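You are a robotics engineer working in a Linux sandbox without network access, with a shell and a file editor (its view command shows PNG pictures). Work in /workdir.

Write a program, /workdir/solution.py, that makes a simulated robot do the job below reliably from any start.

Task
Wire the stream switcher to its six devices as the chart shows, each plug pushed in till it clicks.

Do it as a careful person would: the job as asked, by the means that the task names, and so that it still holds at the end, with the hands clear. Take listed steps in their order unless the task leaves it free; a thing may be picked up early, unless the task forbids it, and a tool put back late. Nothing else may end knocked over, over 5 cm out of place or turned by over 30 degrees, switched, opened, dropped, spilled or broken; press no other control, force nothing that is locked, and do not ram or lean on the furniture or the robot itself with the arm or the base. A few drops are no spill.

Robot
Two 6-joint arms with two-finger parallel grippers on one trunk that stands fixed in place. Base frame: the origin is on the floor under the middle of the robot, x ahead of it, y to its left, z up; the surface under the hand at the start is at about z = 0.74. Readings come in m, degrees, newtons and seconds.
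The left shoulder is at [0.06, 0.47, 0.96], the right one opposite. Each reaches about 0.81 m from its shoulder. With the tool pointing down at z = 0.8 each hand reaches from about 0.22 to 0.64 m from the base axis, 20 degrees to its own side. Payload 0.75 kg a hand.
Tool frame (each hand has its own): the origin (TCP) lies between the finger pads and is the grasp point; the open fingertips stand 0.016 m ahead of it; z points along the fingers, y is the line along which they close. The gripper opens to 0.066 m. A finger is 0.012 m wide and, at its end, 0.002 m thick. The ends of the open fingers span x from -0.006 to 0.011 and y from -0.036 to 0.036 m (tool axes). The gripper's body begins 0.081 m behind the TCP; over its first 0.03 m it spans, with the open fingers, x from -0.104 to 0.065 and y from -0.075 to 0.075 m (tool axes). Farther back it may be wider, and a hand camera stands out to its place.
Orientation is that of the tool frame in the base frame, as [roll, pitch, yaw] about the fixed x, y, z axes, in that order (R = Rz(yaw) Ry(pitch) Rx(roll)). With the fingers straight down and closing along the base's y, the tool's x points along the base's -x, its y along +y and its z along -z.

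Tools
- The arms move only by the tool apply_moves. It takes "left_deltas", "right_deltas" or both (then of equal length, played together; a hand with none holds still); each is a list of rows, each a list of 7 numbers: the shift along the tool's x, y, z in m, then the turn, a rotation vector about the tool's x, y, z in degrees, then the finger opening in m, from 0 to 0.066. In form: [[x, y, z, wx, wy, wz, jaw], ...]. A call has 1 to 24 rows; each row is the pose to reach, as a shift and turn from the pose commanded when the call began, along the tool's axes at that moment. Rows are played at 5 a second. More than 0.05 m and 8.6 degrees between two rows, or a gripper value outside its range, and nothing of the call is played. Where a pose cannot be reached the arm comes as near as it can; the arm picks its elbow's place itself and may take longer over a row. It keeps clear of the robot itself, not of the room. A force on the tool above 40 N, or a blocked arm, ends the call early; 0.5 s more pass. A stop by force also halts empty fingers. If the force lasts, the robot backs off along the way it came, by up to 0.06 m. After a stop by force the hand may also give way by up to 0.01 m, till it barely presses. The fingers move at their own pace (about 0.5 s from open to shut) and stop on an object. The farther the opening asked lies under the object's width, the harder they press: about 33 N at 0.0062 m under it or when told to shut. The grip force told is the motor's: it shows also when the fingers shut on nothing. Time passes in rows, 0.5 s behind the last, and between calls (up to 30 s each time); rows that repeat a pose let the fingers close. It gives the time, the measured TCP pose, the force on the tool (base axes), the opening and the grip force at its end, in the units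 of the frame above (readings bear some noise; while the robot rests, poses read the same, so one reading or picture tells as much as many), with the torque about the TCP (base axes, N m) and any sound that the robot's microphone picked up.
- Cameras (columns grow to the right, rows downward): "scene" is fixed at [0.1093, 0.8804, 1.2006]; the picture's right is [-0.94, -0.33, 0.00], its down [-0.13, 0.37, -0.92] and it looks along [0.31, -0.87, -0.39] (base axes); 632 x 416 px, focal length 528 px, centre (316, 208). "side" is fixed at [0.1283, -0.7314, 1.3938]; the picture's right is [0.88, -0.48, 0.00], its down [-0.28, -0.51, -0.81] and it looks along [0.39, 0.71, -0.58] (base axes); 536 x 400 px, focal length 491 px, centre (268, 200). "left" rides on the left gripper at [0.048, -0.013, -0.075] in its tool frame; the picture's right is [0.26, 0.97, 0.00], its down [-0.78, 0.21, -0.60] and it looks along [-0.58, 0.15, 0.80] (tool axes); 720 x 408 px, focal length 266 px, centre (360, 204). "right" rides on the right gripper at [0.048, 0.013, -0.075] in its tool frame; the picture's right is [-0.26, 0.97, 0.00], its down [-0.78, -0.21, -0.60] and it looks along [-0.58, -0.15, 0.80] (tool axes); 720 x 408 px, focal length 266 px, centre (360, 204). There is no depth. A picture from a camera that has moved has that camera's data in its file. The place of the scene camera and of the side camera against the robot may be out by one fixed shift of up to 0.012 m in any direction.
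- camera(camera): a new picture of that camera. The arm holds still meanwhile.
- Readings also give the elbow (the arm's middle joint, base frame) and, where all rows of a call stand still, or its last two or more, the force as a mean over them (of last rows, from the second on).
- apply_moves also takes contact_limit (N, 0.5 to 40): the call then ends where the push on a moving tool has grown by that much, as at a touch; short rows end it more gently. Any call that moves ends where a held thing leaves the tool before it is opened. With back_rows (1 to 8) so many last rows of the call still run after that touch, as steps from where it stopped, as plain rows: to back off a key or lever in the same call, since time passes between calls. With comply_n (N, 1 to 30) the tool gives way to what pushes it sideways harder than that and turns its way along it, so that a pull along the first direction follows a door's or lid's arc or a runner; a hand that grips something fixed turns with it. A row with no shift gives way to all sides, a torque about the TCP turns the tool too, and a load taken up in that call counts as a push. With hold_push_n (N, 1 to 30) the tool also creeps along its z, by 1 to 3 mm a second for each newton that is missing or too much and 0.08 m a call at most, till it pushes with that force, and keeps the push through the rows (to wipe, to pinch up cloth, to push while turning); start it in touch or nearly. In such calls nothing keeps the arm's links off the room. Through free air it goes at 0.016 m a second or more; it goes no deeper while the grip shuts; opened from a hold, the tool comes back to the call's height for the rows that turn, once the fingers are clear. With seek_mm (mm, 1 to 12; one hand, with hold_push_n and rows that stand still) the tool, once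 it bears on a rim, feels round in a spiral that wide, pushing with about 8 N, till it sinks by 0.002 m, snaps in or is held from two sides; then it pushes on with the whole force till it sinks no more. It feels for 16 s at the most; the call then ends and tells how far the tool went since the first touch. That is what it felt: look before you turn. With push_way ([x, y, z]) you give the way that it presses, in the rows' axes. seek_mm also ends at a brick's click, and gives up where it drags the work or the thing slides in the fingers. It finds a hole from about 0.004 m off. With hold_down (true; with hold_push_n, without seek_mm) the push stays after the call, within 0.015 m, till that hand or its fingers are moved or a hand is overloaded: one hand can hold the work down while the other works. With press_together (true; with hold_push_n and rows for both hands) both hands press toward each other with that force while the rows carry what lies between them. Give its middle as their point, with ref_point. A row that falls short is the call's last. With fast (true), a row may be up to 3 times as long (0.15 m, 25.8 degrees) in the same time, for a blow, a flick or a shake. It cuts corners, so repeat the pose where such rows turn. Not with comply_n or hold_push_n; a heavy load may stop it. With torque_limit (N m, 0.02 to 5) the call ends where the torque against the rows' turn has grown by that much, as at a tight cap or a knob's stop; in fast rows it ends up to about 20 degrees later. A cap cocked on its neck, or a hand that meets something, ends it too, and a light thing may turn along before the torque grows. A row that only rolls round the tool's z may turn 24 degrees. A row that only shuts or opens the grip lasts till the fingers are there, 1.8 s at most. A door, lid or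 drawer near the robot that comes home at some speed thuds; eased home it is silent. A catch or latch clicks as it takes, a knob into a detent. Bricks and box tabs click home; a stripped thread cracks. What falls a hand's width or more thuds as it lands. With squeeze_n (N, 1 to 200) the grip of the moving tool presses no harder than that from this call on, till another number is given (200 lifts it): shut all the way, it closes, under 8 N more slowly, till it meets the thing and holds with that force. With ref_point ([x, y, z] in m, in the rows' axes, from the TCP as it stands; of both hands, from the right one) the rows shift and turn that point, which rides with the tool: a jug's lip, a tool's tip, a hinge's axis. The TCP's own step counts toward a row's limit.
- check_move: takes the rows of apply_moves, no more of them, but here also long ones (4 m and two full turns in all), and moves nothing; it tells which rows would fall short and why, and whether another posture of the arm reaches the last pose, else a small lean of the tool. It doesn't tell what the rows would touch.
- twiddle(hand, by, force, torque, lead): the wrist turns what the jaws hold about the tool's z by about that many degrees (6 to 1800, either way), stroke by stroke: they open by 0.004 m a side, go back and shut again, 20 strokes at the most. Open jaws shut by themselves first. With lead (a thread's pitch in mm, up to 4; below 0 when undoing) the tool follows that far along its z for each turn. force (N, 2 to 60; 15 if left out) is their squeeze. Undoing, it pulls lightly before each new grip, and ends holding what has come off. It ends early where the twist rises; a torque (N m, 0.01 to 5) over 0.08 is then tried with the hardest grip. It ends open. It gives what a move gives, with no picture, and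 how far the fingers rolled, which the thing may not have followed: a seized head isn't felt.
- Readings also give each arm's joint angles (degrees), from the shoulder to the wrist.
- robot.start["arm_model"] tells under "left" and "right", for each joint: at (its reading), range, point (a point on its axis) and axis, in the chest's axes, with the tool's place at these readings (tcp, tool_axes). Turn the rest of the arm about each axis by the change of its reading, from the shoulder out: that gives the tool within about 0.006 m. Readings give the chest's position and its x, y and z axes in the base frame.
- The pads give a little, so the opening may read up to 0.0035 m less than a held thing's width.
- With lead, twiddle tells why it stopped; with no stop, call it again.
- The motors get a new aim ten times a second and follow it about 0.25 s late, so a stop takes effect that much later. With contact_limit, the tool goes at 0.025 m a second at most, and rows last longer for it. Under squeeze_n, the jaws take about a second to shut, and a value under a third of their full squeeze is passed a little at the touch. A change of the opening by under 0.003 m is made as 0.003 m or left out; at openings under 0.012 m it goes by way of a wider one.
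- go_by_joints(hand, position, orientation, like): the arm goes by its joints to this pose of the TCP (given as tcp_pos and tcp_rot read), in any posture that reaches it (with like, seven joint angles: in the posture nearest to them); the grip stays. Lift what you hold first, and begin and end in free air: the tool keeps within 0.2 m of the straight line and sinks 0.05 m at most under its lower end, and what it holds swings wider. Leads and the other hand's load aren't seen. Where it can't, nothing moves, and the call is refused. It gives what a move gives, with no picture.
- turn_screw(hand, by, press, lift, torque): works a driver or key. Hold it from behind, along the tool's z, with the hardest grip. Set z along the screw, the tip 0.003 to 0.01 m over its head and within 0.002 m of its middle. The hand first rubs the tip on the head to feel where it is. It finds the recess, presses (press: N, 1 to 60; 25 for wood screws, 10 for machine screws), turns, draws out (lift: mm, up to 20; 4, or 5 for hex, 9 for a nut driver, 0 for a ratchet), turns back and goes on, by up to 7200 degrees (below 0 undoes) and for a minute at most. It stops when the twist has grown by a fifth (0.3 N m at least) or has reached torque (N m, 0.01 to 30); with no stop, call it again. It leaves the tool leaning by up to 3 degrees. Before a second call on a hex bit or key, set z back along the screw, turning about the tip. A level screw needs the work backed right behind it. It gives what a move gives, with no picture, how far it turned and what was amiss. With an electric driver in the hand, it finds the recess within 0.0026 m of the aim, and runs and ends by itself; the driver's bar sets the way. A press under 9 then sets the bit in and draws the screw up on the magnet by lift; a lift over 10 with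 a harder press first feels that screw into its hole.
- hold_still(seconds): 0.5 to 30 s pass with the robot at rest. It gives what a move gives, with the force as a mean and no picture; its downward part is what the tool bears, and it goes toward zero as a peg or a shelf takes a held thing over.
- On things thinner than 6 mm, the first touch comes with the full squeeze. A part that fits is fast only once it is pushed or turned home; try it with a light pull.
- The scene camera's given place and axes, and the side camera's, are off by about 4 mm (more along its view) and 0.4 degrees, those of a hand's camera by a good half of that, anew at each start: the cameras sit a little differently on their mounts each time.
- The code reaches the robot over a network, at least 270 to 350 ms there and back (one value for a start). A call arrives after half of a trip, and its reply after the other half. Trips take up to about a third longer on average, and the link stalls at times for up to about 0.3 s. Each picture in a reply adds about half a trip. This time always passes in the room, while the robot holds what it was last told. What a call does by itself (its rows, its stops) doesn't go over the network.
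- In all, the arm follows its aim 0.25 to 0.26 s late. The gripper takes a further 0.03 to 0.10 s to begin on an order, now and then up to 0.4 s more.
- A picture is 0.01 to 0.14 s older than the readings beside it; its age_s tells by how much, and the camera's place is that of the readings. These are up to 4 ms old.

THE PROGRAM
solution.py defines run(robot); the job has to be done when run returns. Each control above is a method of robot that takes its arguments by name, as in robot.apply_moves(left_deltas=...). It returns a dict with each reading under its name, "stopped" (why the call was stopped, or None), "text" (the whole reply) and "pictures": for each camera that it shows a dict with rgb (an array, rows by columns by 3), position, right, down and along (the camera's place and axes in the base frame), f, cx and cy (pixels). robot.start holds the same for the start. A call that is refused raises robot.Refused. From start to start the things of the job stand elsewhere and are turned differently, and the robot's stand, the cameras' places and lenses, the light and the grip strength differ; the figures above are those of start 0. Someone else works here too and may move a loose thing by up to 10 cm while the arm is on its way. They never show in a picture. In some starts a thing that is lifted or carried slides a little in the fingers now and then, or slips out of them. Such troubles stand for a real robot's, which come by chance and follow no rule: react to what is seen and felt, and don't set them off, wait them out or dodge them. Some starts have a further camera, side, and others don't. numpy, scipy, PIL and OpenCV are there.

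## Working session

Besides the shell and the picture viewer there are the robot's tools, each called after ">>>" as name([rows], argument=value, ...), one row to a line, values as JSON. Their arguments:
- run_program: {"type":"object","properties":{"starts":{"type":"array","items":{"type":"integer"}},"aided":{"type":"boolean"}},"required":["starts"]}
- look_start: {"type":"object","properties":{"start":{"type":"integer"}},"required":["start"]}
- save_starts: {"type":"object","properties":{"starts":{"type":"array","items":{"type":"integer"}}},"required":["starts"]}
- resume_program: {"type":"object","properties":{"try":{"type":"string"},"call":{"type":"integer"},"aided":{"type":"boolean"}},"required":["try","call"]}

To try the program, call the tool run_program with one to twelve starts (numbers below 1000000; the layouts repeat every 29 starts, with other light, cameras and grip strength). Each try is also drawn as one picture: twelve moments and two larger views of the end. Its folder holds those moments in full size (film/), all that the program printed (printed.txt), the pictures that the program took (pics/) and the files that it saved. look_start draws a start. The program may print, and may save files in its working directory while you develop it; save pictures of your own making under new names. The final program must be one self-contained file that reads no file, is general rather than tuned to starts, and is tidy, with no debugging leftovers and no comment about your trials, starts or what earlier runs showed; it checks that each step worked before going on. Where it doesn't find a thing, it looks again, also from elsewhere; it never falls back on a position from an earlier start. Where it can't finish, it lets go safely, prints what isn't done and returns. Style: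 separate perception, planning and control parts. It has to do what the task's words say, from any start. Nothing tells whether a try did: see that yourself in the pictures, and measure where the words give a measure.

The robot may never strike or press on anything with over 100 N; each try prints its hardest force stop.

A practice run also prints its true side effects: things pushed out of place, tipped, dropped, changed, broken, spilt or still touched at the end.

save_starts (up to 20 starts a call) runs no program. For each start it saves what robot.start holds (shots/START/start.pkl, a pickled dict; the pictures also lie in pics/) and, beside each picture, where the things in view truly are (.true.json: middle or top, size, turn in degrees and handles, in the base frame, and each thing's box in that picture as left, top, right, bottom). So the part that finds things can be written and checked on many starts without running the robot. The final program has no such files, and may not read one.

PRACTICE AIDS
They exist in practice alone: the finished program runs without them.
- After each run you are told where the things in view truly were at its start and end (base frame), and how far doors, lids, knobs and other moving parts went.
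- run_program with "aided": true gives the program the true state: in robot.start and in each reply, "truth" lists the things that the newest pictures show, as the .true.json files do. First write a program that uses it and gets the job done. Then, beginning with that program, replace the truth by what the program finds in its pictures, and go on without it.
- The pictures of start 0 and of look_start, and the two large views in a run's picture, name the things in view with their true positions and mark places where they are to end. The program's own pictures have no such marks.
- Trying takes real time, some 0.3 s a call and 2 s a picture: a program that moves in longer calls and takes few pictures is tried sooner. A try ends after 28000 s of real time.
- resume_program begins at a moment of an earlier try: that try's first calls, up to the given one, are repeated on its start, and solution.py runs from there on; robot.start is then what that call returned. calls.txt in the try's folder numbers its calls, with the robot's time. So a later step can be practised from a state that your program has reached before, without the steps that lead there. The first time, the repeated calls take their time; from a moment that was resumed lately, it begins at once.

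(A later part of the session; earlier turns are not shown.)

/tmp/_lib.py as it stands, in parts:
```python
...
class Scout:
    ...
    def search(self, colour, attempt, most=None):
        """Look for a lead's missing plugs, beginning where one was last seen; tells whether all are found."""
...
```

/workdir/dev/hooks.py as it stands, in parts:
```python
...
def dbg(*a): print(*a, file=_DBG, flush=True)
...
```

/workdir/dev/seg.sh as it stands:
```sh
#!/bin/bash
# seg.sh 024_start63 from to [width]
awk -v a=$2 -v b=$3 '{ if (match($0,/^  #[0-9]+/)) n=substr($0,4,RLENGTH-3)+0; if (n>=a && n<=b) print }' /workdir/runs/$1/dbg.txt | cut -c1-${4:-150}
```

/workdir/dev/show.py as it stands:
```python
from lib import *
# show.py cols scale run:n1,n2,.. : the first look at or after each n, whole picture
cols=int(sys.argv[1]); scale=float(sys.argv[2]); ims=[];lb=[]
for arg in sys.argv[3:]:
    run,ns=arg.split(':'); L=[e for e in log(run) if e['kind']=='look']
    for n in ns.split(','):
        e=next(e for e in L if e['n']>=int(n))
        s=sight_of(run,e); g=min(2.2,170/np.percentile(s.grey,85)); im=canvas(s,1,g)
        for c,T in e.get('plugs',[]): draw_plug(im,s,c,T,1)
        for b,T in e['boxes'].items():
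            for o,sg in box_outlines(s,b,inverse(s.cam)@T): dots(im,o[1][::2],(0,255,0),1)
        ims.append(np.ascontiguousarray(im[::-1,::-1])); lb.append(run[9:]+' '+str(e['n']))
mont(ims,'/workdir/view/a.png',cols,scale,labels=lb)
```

```bash
cd /workdir; python3 - <<'E'
import re,glob,numpy as np
S=[]
for d in sorted(glob.glob('runs/02[024]_start*')):
    L=open(d+'/dbg.txt').read().split('\n'); last=None
    for l in L:
        m=re.match(r'  look (\d+) (\{.*?\}).*held .* s([\d.]+) b',l)
        if m: last=(float(m.group(3)),d[5:],m.group(1),m.group(2))
        if l.startswith('   lined') and last: S.append(last+(l.strip(),)); last=None
print(len(S))
for s in sorted(S)[:10]: print(s)
print(sorted([(float(re.search(r'\[\s*(\S+)',s[4]).group(1)),s[1],s[2]) for s in S])[:8])
E
```

```text
457
(0.04, '024_start101', '372', "{'swi': 1.0}", 'lined h0.0 [-9.3 -0.8 -0.2][-0.3  0.  -0.4]')
(0.08, '024_start101', '393', "{'swi': 1.0}", 'lined h0.5 [-5.3  0.1  0.7][ 0.2 -0.1 -0. ]')
(0.11, '022_start55', '623', "{'swi': 1.0}", 'lined h0.5 [-3.8 -0.2  0.6][-0.2 -0.2 -0.1]')
(0.23, '022_start55', '608', "{'swi': 1.0}", 'lined h0.0 [-4.3  0.7 -0. ][ 0.1  0.1 -0.1]')
(0.56, '024_start68', '195', "{'mon': 1.0}", 'lined h0.0 [-3.4  0.2 -0.1][0.2 0.  0.2]')
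(0.6, '022_start77', '298', "{'mic': 1.0}", 'lined h0.0 [-2.6 -0.2  0.3][ 0.   0.  -0.2]')
(0.6, '024_start141', '547', "{'mic': 1.0}", 'lined h0.0 [-3.  -0.2 -1. ][0.1 0.3 0. ]')
(0.64, '022_start77', '702', "{'pow': 1.0}", 'lined h0.0 [-4.2 -0.1  0.2][ 0.  -0.1  0.1]')
(0.69, '020_start51', '146', "{'swi': 0.98}", 'lined h0.0 [-3.4 -0.2  0. ][ 0.1  0.1 -0. ]')
(0.7, '024_start102', '297', "{'swi': 1.0}", 'lined h0.0 [-4.7  0.1  0.9][-0.2  0.   0.1]')
[(-9.3, '024_start101', '372'), (-8.8, '022_start112', '1316'), (-7.1, '022_start112', '1298'), (-6.6, '022_start83', '833'), (-6.2, '022_start83', '704'), (-5.4, '020_start49', '345'), (-5.3, '024_start101', '393'), (-5.2, '020_start52', '903')]
```

```bash
cd /workdir/dev; ./seg.sh 022_start55 598 640 130 | grep -v '^  #' | head -50; python3 show.py 2 0.9 022_start55:606,608 024_start139:727,731 && echo ok;  ./seg.sh 024_start139 727 742 170
```

```text
  look 600 {'swi': 1.0, 'mic': 1.0}  
    grasped [-12.8   0.1  26.5][ 178.8  -34.9 -179.6] s1.00 b0.13 sd0.4 from [-12.7  -1.7  26.7][ 179.2  -35.7 -179.5]
  look 602 {'swi': 1.0, 'mic': 1.0}  held [-12.9   0.   26.5][ 179.   -34.9 -179.8] s1.00 b0.13
  look 604 {'swi': 1.0, 'cam': 1.0, 'mic': 1.0}  held [-12.4  -0.2  26.9][178.9 -35.6 179.9] s0.31 b-0.71
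  look 606 {'swi': 1.0} [552.  -62.6  -0.6] held [-12.4  -0.2  26.9][178.9 -35.6 179.9] s0.43 b-0.72
  look 608 {'swi': 1.0} [552.6 -62.8  -0.6] held [-12.4  -0.3  26.8][178.9 -35.5 180. ] s0.23 b-0.55
   lined h0.0 [-4.3  0.7 -0. ][ 0.1  0.1 -0.1]
    push ff0 [-1.3 -0.7 -1. ][ 0.2  0.3 -0.1] u[ 2.9 -1.5]
  look 611 {'swi': 1.0} [552.7 -63.1  -0.6] held [-12.7  -0.2  26.6][ 178.9  -34.9 -179.9] s0.18 b0.01
    push ff0 [-1.2 -0.3 -1.1][ 0.3 -0.  -0.3] u[0. 0.]
    push ff2 [-0.7 -0.1 -0.7][0.2 0.2 0. ] u[0.6 0.2]
    rub [ 1.1  0.6 -0.3][-0.2 -0.1 -0. ] u[2.4 1. ]
  look 615 {'swi': 1.0} [552.8 -63.2  -0.5] held [-12.8   0.1  26.5][ 178.8  -34.9 -179.6] s0.35 b0.94 eng
    rub [ 1.8  0.3 -2.8][0.  0.5 0.1] u[ 0.7 -0.6]
    push ff4 [ 1.8  0.3 -2.8][-0.   0.5  0.1] u[ 0.7 -0.6]
   entered False [ 1.7  0.5 -2.2][-0.   0.6  0.2] u[ 0.7 -0.6]
  look 621 {'swi': 0.96} [552.5 -62.9  -0.7] held [-12.4   0.   26.8][179.  -35.6 179.7] s0.10 b-0.42
  look 623 {'swi': 1.0} [552.8 -63.1  -0.6] held [-12.4   0.1  26.8][179.  -35.5 179.8] s0.11 b-0.37
   lined h0.5 [-3.8 -0.2  0.6][-0.2 -0.2 -0.1]
    push ff0 [ 0.1 -0.8  0.6][-0.2 -0.1 -0.1] u[ 3.8 -0.6]
  look 626 {'swi': 1.0} [552.9 -63.   -0.6] held [-12.8   0.1  26.5][ 178.8  -34.9 -179.6] s0.15 b-0.47 eng
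    push ff0 [-0.1 -1.7  0.5][-0.  -0.1 -0.3] u[ 0.  -0.8]
    push ff2 [-0.1 -1.4  0.5][-0.   0.  -0.3] u[ 0.  -0.4]
    rub [ 1.7  1.1 -0.5][-0.3  0.  -0.2] u[1.8 2.1]
  look 630 {'swi': 1.0} [552.7 -63.3  -0.6] held [-12.8   0.1  26.5][ 178.8  -34.9 -179.6] s0.30 b0.44 eng
    push ff4 [ 2.1  1.3 -0.4][-0.2  0.4  0.2] u[ 0.2 -0.1]
    push ff6 [ 2.1  1.2 -0.6][-0.   0.5  0.1] u[ 0.2 -0.3]
    push ff8 [ 2.2  0.9 -1.1][-0.2  0.4  0.2] u[ 0.3 -0.5]
    push ff10 [ 2.5  0.8 -2.3][-0.3  0.4  0. ] u[ 0.6 -0.6]
  look 636 {'swi': 1.0} [552.8 -63.5  -0.6] held [-12.8   0.1  26.5][ 178.8  -34.9 -179.6] s0.13 b-0.26 eng
    push ff12 [ 2.5  1.  -2.1][-0.2  0.4  0. ] u[ 0.1 -0. ]
    push ff14 [ 2.6  0.8 -2.2][-0.2  0.5 -0.1] u[ 0.3 -0.2]
    push ff16 [ 2.9  0.5 -2.5][-0.4  0.5 -0.1] u[ 0.5 -0.5]
  look 641 {'swi': 1.0} [552.9 -63.7  -0.6] held [-12.8   0.1  26.5][ 178.8  -34.9 -179.6] s0.13 b-0.16 eng
ok
  #728 t1018 ra [385.2 -24.7 814. ] F[6.8, 9.4, -4.7] w19.8  
  look 729 {'swi': 1.0, 'mon': 0.98}  
    cord g(392,-18,31) from g(391,-16,31)
  #730 t1020 ra [382.2 -24.9 795.1] F[-0.2, -0.6, 3.4] w19.8  
  look 731 {'swi': 1.0, 'mon': 0.97}  
    cord g(392,-17,31) from g(392,-18,31)
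  #732 t1022 ra [384.4 -20.2 773. ] F[-5.9, -7.5, 2.9] w19.8  
  #733 t1024 ra [391.6 -16.8 759.6] F[-5.8, -8.6, 2.9] w19.8  
  #734 t1025 ra [391.4 -15.7 759.4] F[-4.9, -6.6, 2.5] w2.6  
  #735 t1028 ra [280.8  10.6 763.7] F[-1.5, -13.1, 1.9] w3.0  ["right hand out of reach, approached as far as the arm can: row 14 (row 14: the arm would meet the robot's 
!! #735 out of reach
  #736 t1030 ra [279.9  12.3 763.7] F[-0.7, -6.7, 2.3] w23.8  
  #737 t1030 ra [279.9  12.5 763.7] F[0.2, -7.4, 2.6] w23.8  ["right hand out of reach, approached as far as the arm can: row 1 (row 1: the arm would meet the robot's bod
!! #737 out of reach
  #738 t1032 ra [279.8  12.6 763.6] F[0.6, -6.9, 1.8] w23.8  ["right hand out of reach, approached as far as the arm can: row 1 (row 1: the arm would meet the robot's bod
!! #738 out of reach
  #739 t1032 ra [279.8  12.8 763.6] F[0.4, -6.5, 2.3] w23.8  ["right hand out of reach, approached as far as the arm can: row 1 (row 1: the arm would meet the robot's bod
!! #739 out of reach
  #740 t1035 rg [379.9  17.3 898.3] F[-9.3, -14.3, -1.0] w23.8  
  #741 t1036 ra [432.3  19.6 852.9] F[10.4, 18.1, -1.7] w23.8  
  look 742 {'swi': 1.0, 'mic': 0.98, 'mon': 1.0, 'spe': 1.0}  
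??  #742 swi w none OPEN
```

View /workdir/view/a.png

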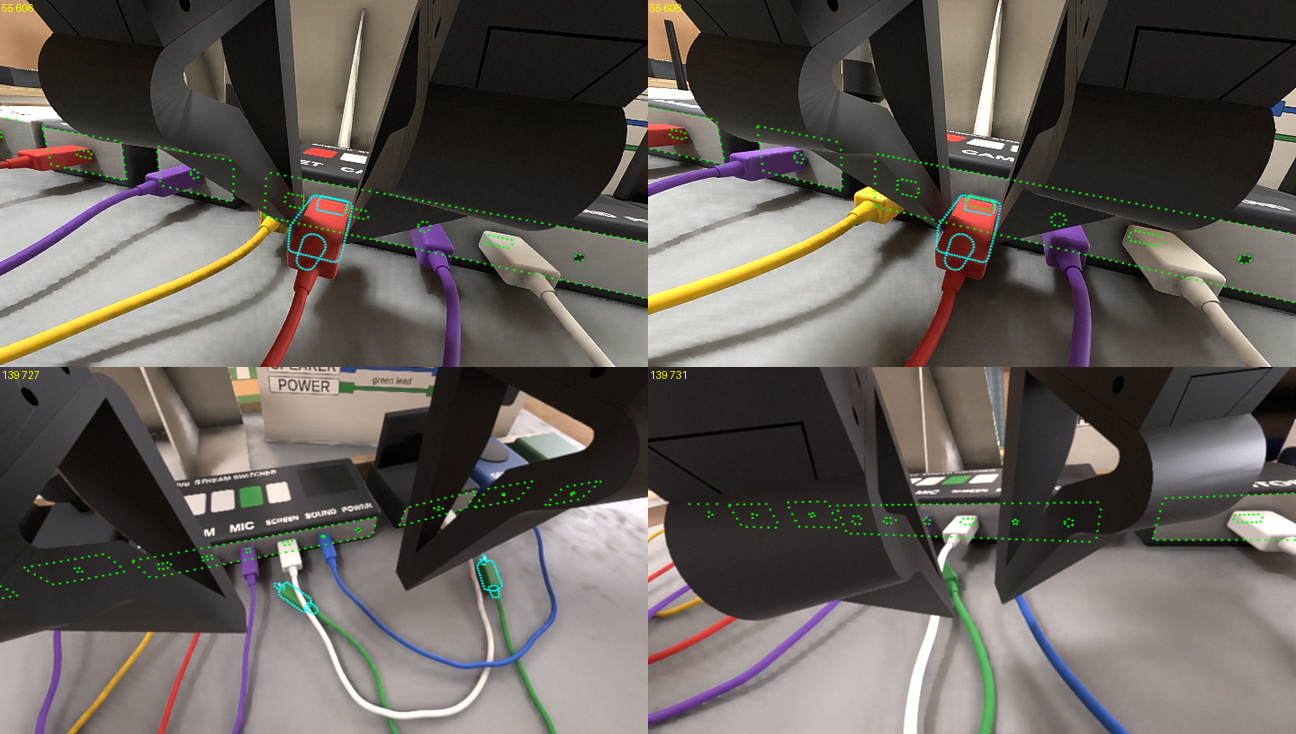

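```bash
cd /workdir && wc -l src/p*.py && cat src/p8*.py
```

```text
   156 src/p1_geometry.py
    86 src/p2_things.py
   186 src/p3_edges.py
   291 src/p4_survey.py
   472 src/p5_plugs.py
   379 src/p6_planning.py
   209 src/p7_arm.py
   350 src/p8_plugging.py
   355 src/p9_job.py
  2484 total


# ---------------------------------------------------------------- control: handling a plug

def sight_plug(arm, plug):
    """A closer look at a plug that lies before the fingers."""
    sight = arm.look()
    seen = fit_resting(sight, arm.survey.camera(sight), plug)
    if seen.share < 0.5 or seen.seen < 0.3 or plug.pose[:3, 0] @ seen.pose[:3, 0] < np.cos(28 * DEG):
        raise Setback("the plug is not where it was seen")
    if not plug.engaged and is_reversed(arm.survey, sight, seen):
        raise Reversed("the plug lies the other way round")
    if not plug.engaged and seen.share > 0.85 and middle_of(seen)[2] > SOCKET_HEIGHT - 2.5 * MM:
        raise Setback("the plug sticks in a socket")
    return seen


def sight_cord(arm, here, grip):
    """A closer look at a cord that lies before the fingers; the best place to pinch it."""
    plan = Plan(arm.survey, arm.look(), Plan.FLAT)
    others = np.max([plan.likeness(colour) for colour in CHART if colour != here.colour], 0)
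    places = cords_near(plan, here)
    places += [lying(here.colour, *seen.pose[:2, 3], heading_of(here.pose)) for seen in places]
    costs = [finger_room(others, others, seen, 0, CORD_WIDTH * MM)[0] + pick_cost(arm.survey, seen, grip) + 0.3 * rank
             for rank, seen in enumerate(places)]
    if not np.isfinite(costs).any():
        raise Setback("the cord is not where it was seen")
    return places[np.argmin(costs)]


def holds(arm, colour):
    return -3.5 * MM < arm.opening - body_width(colour) < 1.5 * MM


def check_grip(arm, colour):
    if not holds(arm, colour):
        raise Setback("the fingers do not hold the plug by its sides")


def close_in(arm, pose, hold, gap):
    """Bring the fingers round what lies at a pose, and shut them."""
    across = np.clip(gap - MM, MM, 2 * MM)
    arm.settle(hover_pose(pose @ hold, 0.016), pose, [4 * MM, across, 5 * MM])
    if arm.settle(pose @ hold, pose, [2.5 * MM, across, 1.2 * MM]) > 3:
        raise Setback("something is in the fingers' way")
    arm.grip(0.0)


def grasp(arm, step):
    """Take hold of a plug's body, looking twice on the way, and find how it sits in the fingers."""
    plug, width, hold = step.plug, body_width(step.plug.colour), grip_pose(step.plug.colour, step.grip)
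    taken_at = partial(taking_pose, arm.survey, step.grip)
    arm.move(raised(hover_pose(taken_at(plug) @ hold, 0.045), 0.015), jaw=width + 2 * max(step.gap, 7 * MM))
    plug = sight_plug(arm, plug)
    arm.move(hover_pose(taken_at(plug) @ hold, 0.02), pace=0.015, jaw=width + 2 * step.gap)
    plug = sight_plug(arm, plug)
    close_in(arm, taken_at(plug), hold, step.gap)
    check_grip(arm, plug.colour)
    sight = arm.look()
    held = fit_grasped(sight, arm.survey.mount(arm.hand), arm.survey.tool_in(sight), plug)
    if held.share < 0.4:
        raise Setback("the plug cannot be made out in the fingers")
    arm.held = arm.grasped = held


def drag(arm, step):
    """Pinch a cord, looking twice on the way, and draw it over the table."""
    here, hold = step.plug, raised(grip_pose(step.plug.colour, step.grip), -MM)
    for rise in (0.03, 0.01):
        arm.move(raised(hover_pose(here.pose @ hold, 0.028), rise), jaw=CORD_WIDTH * MM + 2 * max(step.gap, 4 * MM))
        here = sight_cord(arm, here, step.grip)
    close_in(arm, here.pose, hold, step.gap)
    if not 0.5 * MM < arm.opening < 9 * MM:
        raise Setback("the fingers do not hold the cord")
    arm.move(*[raised(end.pose @ hold, 5 * MM) for end in (here, step.spot)], pace=0.012)


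def lift(arm, pull):
    """Draw the held plug back from under the cords, raise it a little and see that none has come along."""
    low, back = raised(arm.pose, 3 * MM), -flattened(shifted(arm.held, arm.pose)).pose[:3, 0]
    for distance in (pull, 0.025, 0.025):
        drawn = within_reach(arm.survey, arm.hand, low, frame(distance * back) @ low, -2 * DEG)
        arm.move(low, drawn, raised(drawn, 0.022), pace=0.012)
        check_grip(arm, arm.held.colour)
        if not lies_over(arm.look(), arm.survey.mount(arm.hand), arm.held):
            return
        low = drawn
    raise Caught("another lead is caught between the fingers")


def carry(arm, goal):
    """Bring the held plug over a pose, at carrying height and well in front of the boxes."""
    start, held = arm.pose @ arm.held.pose, arm.held
    front = arm.survey.fronts(np.linspace(start[1, 3], goal[1, 3], 20)).min() - tip_length(held.colour) - 0.025
    up, over = (level((min(pose[0, 3], front), pose[1, 3], CARRY_HEIGHT), heading_of(pose)) for pose in (start, goal))
    arm.move(*[pose @ inverse(held.pose) for pose in (up, over)], pace=0.02)
    check_grip(arm, held.colour)


def lower(arm, spot):
    goal = spot.pose @ inverse(arm.held.pose)
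    arm.move(raised(goal, 0.012), pace=0.015)
    arm.settle(raised(goal, MM), spot.pose, [5 * MM, 5 * MM, 1.5 * MM], 2)


def lay_down(arm, spot):
    carry(arm, spot.pose)
    arm.look()
    lower(arm, spot)


def let_go(arm):
    """Open the fingers a little, draw them back along their length and rise clear of everything."""
    arm.held = None
    for _ in range(3):
        with suppress(Stopped):
            if arm.jaw == 0 or arm.opening < arm.jaw - 3 * MM:
                arm.grip(min(OPEN, max(arm.opening, 0.012) + 0.012))
            if arm.pose[2, 3] < TABLE + 0.13:
                arm.play(between(arm.aim, hover_pose(arm.aim, 0.04), 0.012))
                arm.jaw = OPEN
                back = np.clip(arm.pose[0, 3] - arm.survey.part("switcher")[0] + 0.1, 0, 0.04)
                arm.play(between(arm.aim, frame((-back, 0, TABLE + 0.15 - arm.pose[2, 3])) @ arm.aim, 0.03))
            return


class Plugging:
    """Guides the held plug into a socket and pushes it home. Offsets are those of its tip in the socket's frame."""

    SIDEWAYS = np.array([0, 1, 1, 0.6, 0.6, 0.6])
    ALONG = np.eye(6)[0]
    # Sideways places and heights that are tried in turn; the tip's height is the less sure.
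    TRIES = MM * np.array([(0, 0), (0, 0.5), (0, -1), (0, 1.5), (0.8, 0), (-0.8, 0), (0, -2), (0, 2.5)])
    RUB_FORCE, RUB_RADIUS, ROCK_ANGLE = 4, 2 * MM, 3 * DEG

    def __init__(self, arm, box):
        self.arm, self.box, self.colour = arm, box, arm.held.colour
        self.bias = np.zeros(6)
        self.unseen, self.deepest = np.zeros(2), 0
        self.clicks = arm.rig.heard["click"]

    @property
    def socket(self):
        return self.arm.survey.socket(self.box, self.colour)

    @property
    def offset(self):
        return untwist(inverse(self.socket) @ self.arm.pose @ tip_of(self.arm.held))

    @property
    def depth(self):
        """How far the tip is surely inside; the box may have gone along with its unseen travel."""
        return self.offset[0] - self.unseen[0]

    @property
    def clicked(self):
        return self.arm.rig.heard["click"] > self.clicks

    def tool_for(self, offset):
        return self.socket @ twist(offset) @ inverse(tip_of(self.arm.held))

    def aim(self, offset, force=0.0, way=(1, 0, 0)):
        axes = self.socket[:3, :3]
        return self.arm.pressing(self.tool_for(offset + self.bias), axes @ way, force * axes[:, 0],
                                 self.arm.held.pose[:3, 3])

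    def watch(self, drawn=0.0):
        """Look at the plug and at the box, which may have been pushed or drawn along; tells whether both were seen."""
        arm = self.arm
        if self.offset[0] > 2 * MM:
            arm.rest()  # a click during a picture would go unheard
        check_grip(arm, self.colour)
        arm.grasped = arm.grasped._replace(engaged=self.offset[0] > -MM)
        ahead, aside = self.unseen
        alongs = np.r_[np.linspace(0, ahead, 1 + int(ahead / (3 * MM) + 0.7)), -np.arange(3 * MM, drawn, 3 * MM)]
        moves = [np.r_[self.socket[:2, :2] @ move, 0]
                 for move in product(alongs, (0, aside) if abs(aside) > 2 * MM else (0,))]
        seen = arm.look(self.box, moves).fits[self.box] > 0
        if seen:
            self.unseen, self.deepest = np.zeros(2), max(self.deepest, self.offset[0])
        return seen and arm.held.share > 0.3

    def stand_off(self):
        """Hold the plug back, up and aside, where the camera sees the socket well."""
        arm = self.arm
        for aside in (12, -12):
            arm.move(self.tool_for(MM * np.array([-25, SIDE[arm.hand] * aside, 18, 0, 0, 0])), pace=0.02)
            if self.watch():
                break
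        else:
            raise Setback("the plug or its socket cannot be made out")
        home = self.tool_for(tip_length(self.colour) * self.ALONG)
        if (reach_margin(arm.survey, arm.hand, home) < -2 * DEG
                or not is_clear(arm.survey, frame((-2 * MM, 0, 5 * MM)) @ home)):
            raise Setback("the plug cannot be pushed home with this grip")

    def line_up(self, wanted):
        """Come straight at the socket and stop just before it, till the tip is where it is wanted."""
        arm = self.arm
        for done, gain in enumerate((0.8, 0.6, 0.5, 0.4, 0.4, 0.4, 0.4)):
            back = self.aim(wanted - 12 * MM * self.ALONG, way=(-1, 0, 0))
            near = self.aim(wanted - 3.5 * MM * self.ALONG)
            arm.play(between(arm.aim, back, 0.008) + between(back, near, 0.004) + [near])
            self.bias -= gain * (self.offset - wanted) * self.SIDEWAYS
            if done == 0:
                self.watch()
            miss = self.offset - wanted
            if length(miss[1:3]) < (0.9 + 0.2 * done) * MM and length(miss[3:]) < (1.2 + 0.2 * done) * DEG:
                return
        if length(miss[1:3]) > 3.5 * MM:
            raise Setback("something holds the plug off its socket")

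    def press(self, aims):
        """Play some aims that push the plug; returns how far it went."""
        arm = self.arm
        before, reading = self.offset, length(arm.force)
        try:
            arm.play(aims + aims[-1:] * 2)
        finally:
            gone = (self.offset - before)[:2]
            self.unseen += max(gone[0], 0), gone[1]
        if reading > 25 and length(arm.force) < 0.3 * reading and not self.clicked:
            arm.relax()
            raise Stopped("the robot has let off the push")
        check_grip(arm, self.colour)
        return gone[0]

    def thrust(self, offset, force, pace=0.006):
        return self.press(between(self.arm.aim, self.aim(offset, force), pace))

    def rub(self, offset):
        """Rub the tip round on the plate with a light push, so that it can drop into the socket."""
        aims = []
        for share in np.linspace(0, 1, 21):
            radius, angle = self.RUB_RADIUS * np.sin(np.pi * share) ** 0.7, 5 * np.pi * share
            outward, onward = (np.array([0, np.cos(turn), np.sin(turn)]) for turn in (angle, angle + np.pi / 2))
            aims.append(self.aim(offset + radius * np.r_[outward, 0, 0, 0], self.RUB_FORCE, onward + [0.2, 0, 0]))
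        return self.press(aims + [self.aim(offset, self.RUB_FORCE)])

    def rock(self, offset, force):
        """Rock the plug round its tip under a push, which frees it where it has wedged."""
        shares = np.linspace(0, 1, 17)
        tilts = np.c_[np.cos(4 * np.pi * shares), np.sin(4 * np.pi * shares)] * np.sin(np.pi * shares)[:, None]
        return self.press([self.aim(offset + np.r_[0, 0, 0, 0, self.ROCK_ANGLE * tilt], force) for tilt in tilts])

    def enter(self, wanted):
        """Bring the tip to the socket with a gentle push; tells whether it went in."""
        force, ahead, rubs, steer = 0, 2 * MM, 2, np.zeros(2)
        for step in range(22):
            offset = np.r_[ahead, wanted[1:3] + steer, 0, 0, 0]
            if force == self.RUB_FORCE and rubs and self.depth < 1.5 * MM:
                gone, rubs = self.rub(offset), rubs - 1
            else:
                gone = self.thrust(offset, force, 0.006 if step else 0.0015)
                force += 2 * (gone < 0.8 * MM)
            if not self.clicked and self.unseen[0] > (1 if force < 9 else 0.3) * MM:
                self.watch()
            if self.clicked or self.depth > 3 * MM:
                return True
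            ahead = self.offset[0] + (2 if gone > MM and force < 5 else 1) * MM
            astray = (self.offset - wanted)[1:3]
            if self.depth < 1.5 * MM:
                steer = np.clip(steer - astray * max(0, 1 - 1.2 * MM / length(astray)), -3 * MM, 3 * MM)
                if length(astray) > 2.5 * MM and force > self.RUB_FORCE:
                    break
            if force > (18 if self.depth > 1.2 * MM else 11):
                break
        self.ease()
        return self.unseen[0] > 1.5 * MM and self.watch() and self.depth > 3 * MM

    def drive(self, most):
        """Push a plug whose tip is inside ever harder, till it clicks or will not go on; long tips wedge sooner."""
        force, strained, gone = 0, 0, 2 * MM
        wanted, wedging = np.clip(self.offset[1:3], -1.8 * MM, 1.8 * MM), 10 if tip_length(self.colour) > 0.02 else 18
        for _ in range(60):
            if self.clicked or strained > 4 or force > most:
                break
            offset = np.r_[self.offset[0] + (2 if gone > MM and force < 5 else 1) * MM, wanted, 0, 0, 0]
            gone = (self.rock if gone < 0.8 * MM and force >= wedging else self.thrust)(offset, force)
            if not self.clicked and self.unseen[0] > 6 * MM:
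                self.watch()
            if gone < 0.8 * MM and length(self.arm.force) > 33:
                strained += 1
            elif gone < 0.8 * MM:
                force += 2

    def push_home(self, most):
        """Drive the plug in, and begin afresh after a stop for as long as that brings it on."""
        for _ in range(3):
            before = self.offset[0]
            with suppress(Stopped):
                self.drive(most)
            self.ease()
            if self.clicked or not self.watch() or self.offset[0] < before + 2 * MM:
                return

    def ease(self):
        """Take the push off without drawing the plug back; a plug that has clicked tells where its box is."""
        arm, survey, before = self.arm, self.arm.survey, self.offset
        if length(arm.force) > 8:
            axis = self.socket[:3, 0]
            with suppress(Stopped):
                arm.play(between(arm.aim, arm.pressing(arm.pose, axis * 0.01, axis), 0.02))
        self.unseen[0] += max(self.offset[0] - before[0], 0)
        if self.clicked:
            shift = self.offset[:2] - [tip_length(self.colour), 0]
            moved = survey.part(self.box) + [*self.socket[:2, :2] @ (shift * (abs(shift) > 2.5 * MM)), 0]
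            survey.estimate = survey.loosened(self.box, (2 * MM, 1.5 * MM, 2 * DEG), moved)

    def learn_from_touch(self):
        """A tip that meets the plate early or late is farther from the camera or nearer to it than it seems."""
        arm, late = self.arm, self.depth - np.clip(self.depth, -0.5 * MM, 1.8 * MM)
        if -4 * MM < late < MM and self.unseen[0] < MM:
            view = middle_of(arm.held) - arm.survey.mount(arm.hand)[:3, 3]
            arm.held = arm.grasped = shifted(arm.grasped, frame(-late * view / length(view)))

    def withdraw(self):
        """Draw the tip back from the socket; tells whether it came out rather than taking the box along."""
        before = self.offset
        back = self.aim(before * [0, 1, 1, 0, 0, 0] - 12 * MM * self.ALONG, way=(-1, 0, 0))
        self.arm.play(between(self.arm.aim, back, 0.005))
        self.watch((before - self.offset + 2 * MM)[0] * (before[0] > 2.5 * MM))
        return self.offset[0] < 0

    def run(self):
        """Returns once the plug is in its socket, clicked or not; a deep one is not pulled, lest the box come along."""
        carry(self.arm, self.socket @ frame((-tip_length(self.colour) - 0.025, 0, 0)))
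        self.arm.look()
        clearly_seen = None
        for across in self.TRIES:
            if clearly_seen is None or self.unseen.any() or length(self.socket[:2, 3] - clearly_seen) > 2.5 * MM:
                self.stand_off()
                clearly_seen = self.socket[:2, 3]
            wanted = np.r_[0, across, 0, 0, 0]
            self.line_up(wanted)
            with suppress(Stopped):
                if self.enter(wanted):
                    self.push_home(36)
                else:
                    self.learn_from_touch()
            self.ease()
            deep = max(self.deepest, self.offset[0]) > 0.55 * tip_length(self.colour)
            if self.clicked or deep or not self.withdraw():
                return
        raise Setback("the plug does not go in")

    def finish(self, most):
        """Push on a plug that is in its socket already."""
        self.watch()
        self.push_home(most)
```

```bash
cd /workdir && cat src/p9*.py
```

```text
# ---------------------------------------------------------------- the job

class Scout:
    """Moves the hands' cameras about to find the boxes and the plugs, with one arm out at a time."""

    # Views of the row of boxes: how far beside the switcher, height over the table, lean and heading (degrees).
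    ROW_VIEWS = ((0.08, 0.16, 20, 0), (0.20, 0.16, 20, 0), (0.33, 0.16, 12, 0), (0.21, 0.12, 30, -15),
                 (0.10, 0.11, 38, 10))
    MORE_ROW_VIEWS = ((0.44, 0.15, 8, 0), (0.26, 0.13, 20, 0), (0.38, 0.13, 10, -10), (0.02, 0.13, 35, 0))

    def __init__(self, rig, table):
        self.rig, self.survey, self.table = rig, rig.survey, table
        self.busy = None

    def park(self, hand):
        self.rig.arms[hand].anchor(tool_at(0.30, SIDE[hand] * 0.33, TABLE + 0.24))

    def arm(self, hand):
        """One arm to work with; the other gets out of its way."""
        if self.busy not in (None, hand):
            self.park(self.busy)
        self.busy = hand
        return self.rig.arms[hand]

    def over(self, x, y, hand=None, height=0.17):
        """An arm brought to where its camera looks down on a place."""
        arm = self.arm(hand or (self.busy if abs(y) < 0.03 else "left" if y > 0 else "right"))
        arm.anchor(view_over(self.survey, arm.hand, x, y, height))
        return arm

    def view_table(self, x, y, hand=None, height=0.17):
        self.table.update(self.over(x, y, hand, height).look())

    def view_row(self, hand, views):
        """Look for the boxes; returns how many of the views bore out the arm's fix."""
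        arm, survey, side, agreed = self.arm(hand), self.survey, SIDE[hand], 0
        for aside, height, lean, heading in views:
            x, y, _ = survey.part("switcher") if survey.known else (0.52, 0.02, 0)
            view = min(0.46, x - 0.07), y + side * aside, height, lean * DEG, side * heading * DEG
            with suppress(Stopped):
                arm.move(view_pose(survey, hand, *view), jaw=0.0)
            arm.rest()
            sight = arm.look()
            fits = max(sight.fits.values(), default=0) > 0.85
            if fits or hand not in survey.locked and survey.lock(sight):
                survey.discover(sight, [box for box in BOXES if box not in survey.known])
            agreed += fits
        with suppress(Stopped):
            arm.move(raised(arm.pose, 0.04), jaw=OPEN)
        return agreed

    def take_bearings(self, hand):
        """Fix an arm on the row of boxes; a fix that the other views do not bear out is taken back."""
        survey = self.survey
        before = survey.estimate, survey.known, survey.locked
        for views in (self.ROW_VIEWS, self.ROW_VIEWS[::-1] + self.MORE_ROW_VIEWS, self.MORE_ROW_VIEWS[::-1] * 2):
            survey.estimate, survey.known, survey.locked = deepcopy(before)
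            if self.view_row(hand, views) >= 2:
                return True
        return False

    def look_round(self):
        """Find the boxes and the plugs; tells whether both arms have their bearings."""
        survey = self.survey
        for hand, arm in self.rig.arms.items():
            self.park(hand)
            survey.fit_fingers(arm.look())
        for hand in HANDS:
            if not self.take_bearings(hand):
                return False
            x, y, _ = survey.part("switcher")
            for aside in np.arange(0.06, SIDE[hand] * y + 0.46, 0.15):
                self.view_table(x - 0.09, SIDE[hand] * aside, hand)
        for hand, shift in product(reversed(HANDS), (0, 0.03)):
            if len(survey.known) < len(BOXES):
                self.view_row(hand, np.add(self.MORE_ROW_VIEWS, (shift, shift / 2, 0, 0)))
        return True

    def find_hooks(self):
        """The pairs of leads, lying side by side, whose loops are hooked into one another."""
        table, hooks = self.table, []
        leads = sorted((colour for colour in CHART if table.loose[colour]), key=table.middle)
        for pair in zip(leads, leads[1:]):
            inner = min(product(*(table.loose[colour] for colour in pair)),
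                        key=lambda plugs: abs(middle_of(plugs[0])[1] - middle_of(plugs[1])[1]))
            x, y, _ = np.mean([place(flattened(plug).pose, (-0.15, 0, 0)) for plug in inner], 0)
            hooks.append(hook_in(Plan(self.survey, self.over(x, y).look(), Plan.FLAT), pair))
        return [hook for hook in hooks if hook]

    def search(self, colour, attempt, most=None):
        """Look for a lead's missing plugs, beginning where one was last seen; tells whether all are found."""
        (x, y, _), near = self.survey.part("switcher"), self.table.last_seen[colour]
        views = [(x - distance, y + aside + 0.04 * (attempt % 3))
                 for distance, aside in product((0.07, 0.18), np.arange(-0.48, 0.45, 0.12))]
        for view in sorted([near, *views], key=lambda view: length(view - near))[:most]:
            self.view_table(*view, None, (0.17, 0.13)[attempt % 2])
            if not self.table.misses(colour):
                return True
        return False

    def view_socket(self, box, colour):
        """The plug in a socket, or None; and whether the socket is seen to be open."""
        survey = self.survey
        arm = self.over(*survey.socket(box, colour)[:2, 3])
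        for lean, aside, height in ((20, 0, 0.115), (12, 0.025, 0.115), (28, -0.025, 0.115), (5, 0, 0.15)):
            x, y = survey.socket(box, colour)[:2, 3]
            arm.move(view_over(survey, arm.hand, x - 0.02, y + aside, height, lean * DEG))
            sight = arm.look()
            seat = seat_of(survey, sight, box, colour) if sight.fits.get(box, 0) > 0.6 else (None, False)
            if not any(seat) and (refind_by_plug(survey, sight, box, colour) or survey.refind(sight, box, 0.88)):
                seat = seat_of(survey, sight, box, colour)
            if any(seat):
                break
        return seat


class Job:
    """Plugs in one lead after another, then looks at every socket."""

    # After so many setbacks a lead waits for the others; after three times as many it is given up.
    PATIENCE = 7
    TIME_LIMIT = 2400

    def __init__(self, robot):
        self.rig = Rig(robot)
        self.survey, self.table = self.rig.survey, Table(self.rig.survey)
        self.scout = Scout(self.rig, self.table)
        # Sockets whose plug has clicked; may have been pulled since; is to be looked at now; is to be looked at last.
        self.home, self.tugged, self.doubtful, self.unchecked = set(), set(), set(), set()
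        self.setbacks, self.presses, self.cleared, self.sought = Counter(), Counter(), Counter(), Counter()
        self.history = {colour: [] for colour in CHART}
        self.begun = None

    def arm_for(self, step):
        """The arm for a step, which leaves nothing on the table or in the sockets sure."""
        self.table.doubt_all()
        self.unchecked = set(self.survey.filled)
        if step.grip.hand != self.scout.busy:
            self.scout.over(*middle_of(step.plug)[:2], step.grip.hand)
        return self.scout.arm(step.grip.hand)

    def perform(self, step):
        arm, colour, outcome = self.arm_for(step), step.plug.colour, "missed"
        try:
            if step.grip in CORD_GRIPS:
                outcome = "dragged"
                drag(arm, step)
                return
            grasp(arm, step)
            lift(arm, step.pull)
            self.table.forget(step.plug)
            outcome = "failed"
            if step.spot:
                lay_down(arm, step.spot)
                self.table.loose[colour].append(step.spot)
                outcome = "laid"
            else:
                plugging = Plugging(arm, step.box)
                plugging.run()
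                self.note_plugged((step.box, colour), plugging.clicked)
                outcome = "plugged"
        except Reversed:
            self.table.turn_round(step.plug)
        except Setback as setback:
            self.recover(arm, step, isinstance(setback, Caught))
        finally:
            self.history[colour].append((step.grip, outcome))
            self.setbacks[colour] += {"plugged": 0, "laid": 0.25, "dragged": 0.5}.get(outcome, 1)
            let_go(arm)

    def note_plugged(self, socket, clicked):
        self.survey.filled.add(socket)
        self.unchecked.add(socket)
        (self.home if clicked else self.doubtful).add(socket)

    def recover(self, arm, step, snagged):
        """Lay down a plug that is still held: on a free spot near by or, if it is caught, where it is."""
        if arm.held is None:
            return
        plug = shifted(arm.held, arm.pose)
        spot, (x, y, _) = flattened(plug), middle_of(plug)
        self.table.forget(step.plug)
        if not holds(arm, plug.colour):
            if step.box and length(tip_of(plug)[:3, 3] - self.survey.socket(step.box, plug.colour)[:3, 3]) < 0.035:
                self.note_plugged((step.box, plug.colour), False)
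                self.table.last_seen[plug.colour] = np.array([x, y])
                return
        else:
            with suppress(Setback):
                if not snagged:
                    spot = spot_near(self.table, plug, step.grip)
                    carry(arm, spot.pose)
                elif tip_of(plug)[0, 3] > self.survey.fronts(y) - 0.015:
                    spot = shifted(spot, frame((self.survey.fronts(y) - 0.025 - tip_of(plug)[0, 3], 0, 0)))
                lower(arm, spot)
        self.table.loose[plug.colour].append(spot)

    def check(self, socket):
        """Look at a plug that should be home; push it on if it is not, and note it if it is out."""
        box, colour = socket
        plug, is_open = self.scout.view_socket(box, colour)
        trusted = socket in self.home - self.tugged
        self.tugged.discard(socket)
        if plug is None:
            if is_open or not trusted:
                self.survey.filled.discard(socket)
                self.home.discard(socket)
                self.table.last_seen[colour] = self.survey.socket(box, colour)[:2, 3] - [0.04, 0]
                self.setbacks[colour] += 1
            return
        gap = -place(inverse(self.survey.socket(box, colour)), plug.pose[:3, 3])[0]
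        if gap > (1.8 + 0.2 * self.presses[socket]) * MM:
            self.home.discard(socket)
        elif self.presses[socket]:
            self.home.add(socket)
        if socket not in self.home and self.presses[socket] < 4:
            self.presses[socket] += 1
            self.doubtful.add(socket)
            self.press_home(plug, box, 14 if trusted else 24)

    def press_home(self, plug, box, force):
        pushes = plugging_costs(self.survey, box, plug.colour)
        if not pushes:
            return
        step = Step(plug, min(pushes, key=pushes.get), 5 * MM, 0, box, None)
        arm = self.arm_for(step)
        try:
            grasp(arm, step)
            plugging = Plugging(arm, box)
            plugging.finish(force)
            if plugging.clicked:
                self.home.add((box, plug.colour))
        finally:
            let_go(arm)

    def uncover(self, colour):
        """Draw a plug that is nowhere to be seen from under what covers it, by the cord from its lead's other end."""
        table = self.table
        for socket in [socket for socket in self.survey.filled if socket[1] == colour]:
            plug, cord = far_end(trace_cord(table, Plug(colour, self.survey.socket(*socket), engaged=True)))
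            step = Handling(table, plug, self.history[colour]).drag(cord)
            if step:
                table.last_seen[colour] = middle_of(step.spot)[:2]
                self.perform(step)
        table.doubt_all()

    def find(self, colour):
        """Search for a lead's plugs if one is missing; tells whether all are known."""
        found = not self.table.misses(colour) or self.scout.search(colour, int(self.setbacks[colour]))
        self.setbacks[colour] += 1.5 * (not found)
        return found

    def refresh(self, plugs):
        """Look again at the nearest of some plugs that may have moved; tells whether there was any."""
        stale = [plug for plug in plugs if not self.table.is_fresh(plug)]
        if stale:
            plug = min(stale, key=lambda plug: abs(middle_of(plug)[1] - self.rig.arms[self.scout.busy].pose[1, 3]))
            self.scout.view_table(*middle_of(plug)[:2])
            if not self.table.is_fresh(plug):
                self.table.forget(plug)
        return bool(stale)

    def unhook(self, upper, lower):
        """Part two hooked leads: the upper one's inner plug hops over the lower one's, and then that one over it."""
        table, hopped = self.table, False
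        way = np.sign(table.middle(lower) - table.middle(upper))
        for _ in range(24):
            if not (self.find(upper) and self.find(lower)):
                return
            row = sorted(table.loose[upper] + table.loose[lower], key=lambda plug: way * middle_of(plug)[1])
            if self.refresh(row):
                continue
            mixed = row[1].colour == lower
            if (row[0].colour, row[3].colour) != (upper, lower) or hopped and not mixed:
                return
            hopped, step = mixed, hop(table, row, way)
            if not step:
                return
            self.perform(step)

    def work_on(self, colour, later):
        """One step for a lead: find its plugs, clear the way of its cord, or bring a plug on."""
        table = self.table
        if not self.find(colour) and not table.loose[colour]:
            return self.uncover(colour)
        for lead in later:
            if table.misses(lead) and self.sought[colour, lead] < 3:
                self.sought[colour, lead] += 1 if self.scout.search(lead, 1, 4) else 3
                return
        paths = [cord_path(self.survey, lead) for lead in (colour, *later)]
        moves = [move for lead in later for move in clearings(table, paths[0], lead)
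                 if self.cleared[colour, lead] < 4]
        near = [plug for lead in later for plug in table.loose[lead] if is_endangered(paths[0], plug, 0.02)]
        if self.refresh(table.loose[colour] + near + [move[0] for move in moves]):
            return
        for plug, stretch in moves:
            self.cleared[colour, plug.colour] += 1
            step = Handling(table, plug).aside(stretch, paths[:1 + later.index(plug.colour)])
            if step:
                return self.perform(step)
        for plug, box in moves_of(table, colour):
            step = Handling(table, plug, self.history[colour]).to_socket(box)
            if step:
                self.begun = colour
                return self.perform(step)
        self.setbacks[colour] += 2
        table.doubt_all()

    def advance(self):
        """Do the next thing that is due; tells whether there was any."""
        if self.rig.heard.pop("pop", 0):
            self.doubtful |= self.survey.filled
            self.tugged |= self.survey.filled
        rounds = {colour: self.setbacks[colour] // self.PATIENCE for colour, lead in CHART.items()
                  if self.table.wanted(colour) and lead.device in self.survey.known}
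        colours = [colour for colour in rounds if rounds[colour] == min(*rounds.values(), 2)]
        due = self.doubtful or not colours and self.unchecked
        with suppress(Setback):
            if due:
                here = self.rig.arms[self.scout.busy].pose[1, 3]
                socket = min(due, key=lambda socket: abs(self.survey.socket(*socket)[1, 3] - here))
                self.doubtful.discard(socket)
                self.unchecked.discard(socket)
                self.check(socket)
            elif colours:
                first, *later = sorted(lead_order(self.table, colours), key=lambda colour: colour != self.begun)
                self.work_on(first, later + [colour for colour in rounds if colour not in colours])
            else:
                return False
        return True

    def run(self):
        try:
            if self.scout.look_round():
                with suppress(Setback):
                    for hook in self.scout.find_hooks():
                        self.unhook(*hook)
                while self.rig.reply["time"] < self.TIME_LIMIT and self.advance():
                    pass
        except Setback as setback:
            print(f"The work cannot go on: {setback}.")
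        finally:
            for hand, arm in self.rig.arms.items():
                let_go(arm)
                with suppress(Setback):
                    self.scout.park(hand)
            for box, colour in SOCKETS:
                if (box, colour) not in self.home:
                    print(f"Not done: the {colour} lead is not clicked into the {box}.")


def run(robot):
    Job(robot).run()
```

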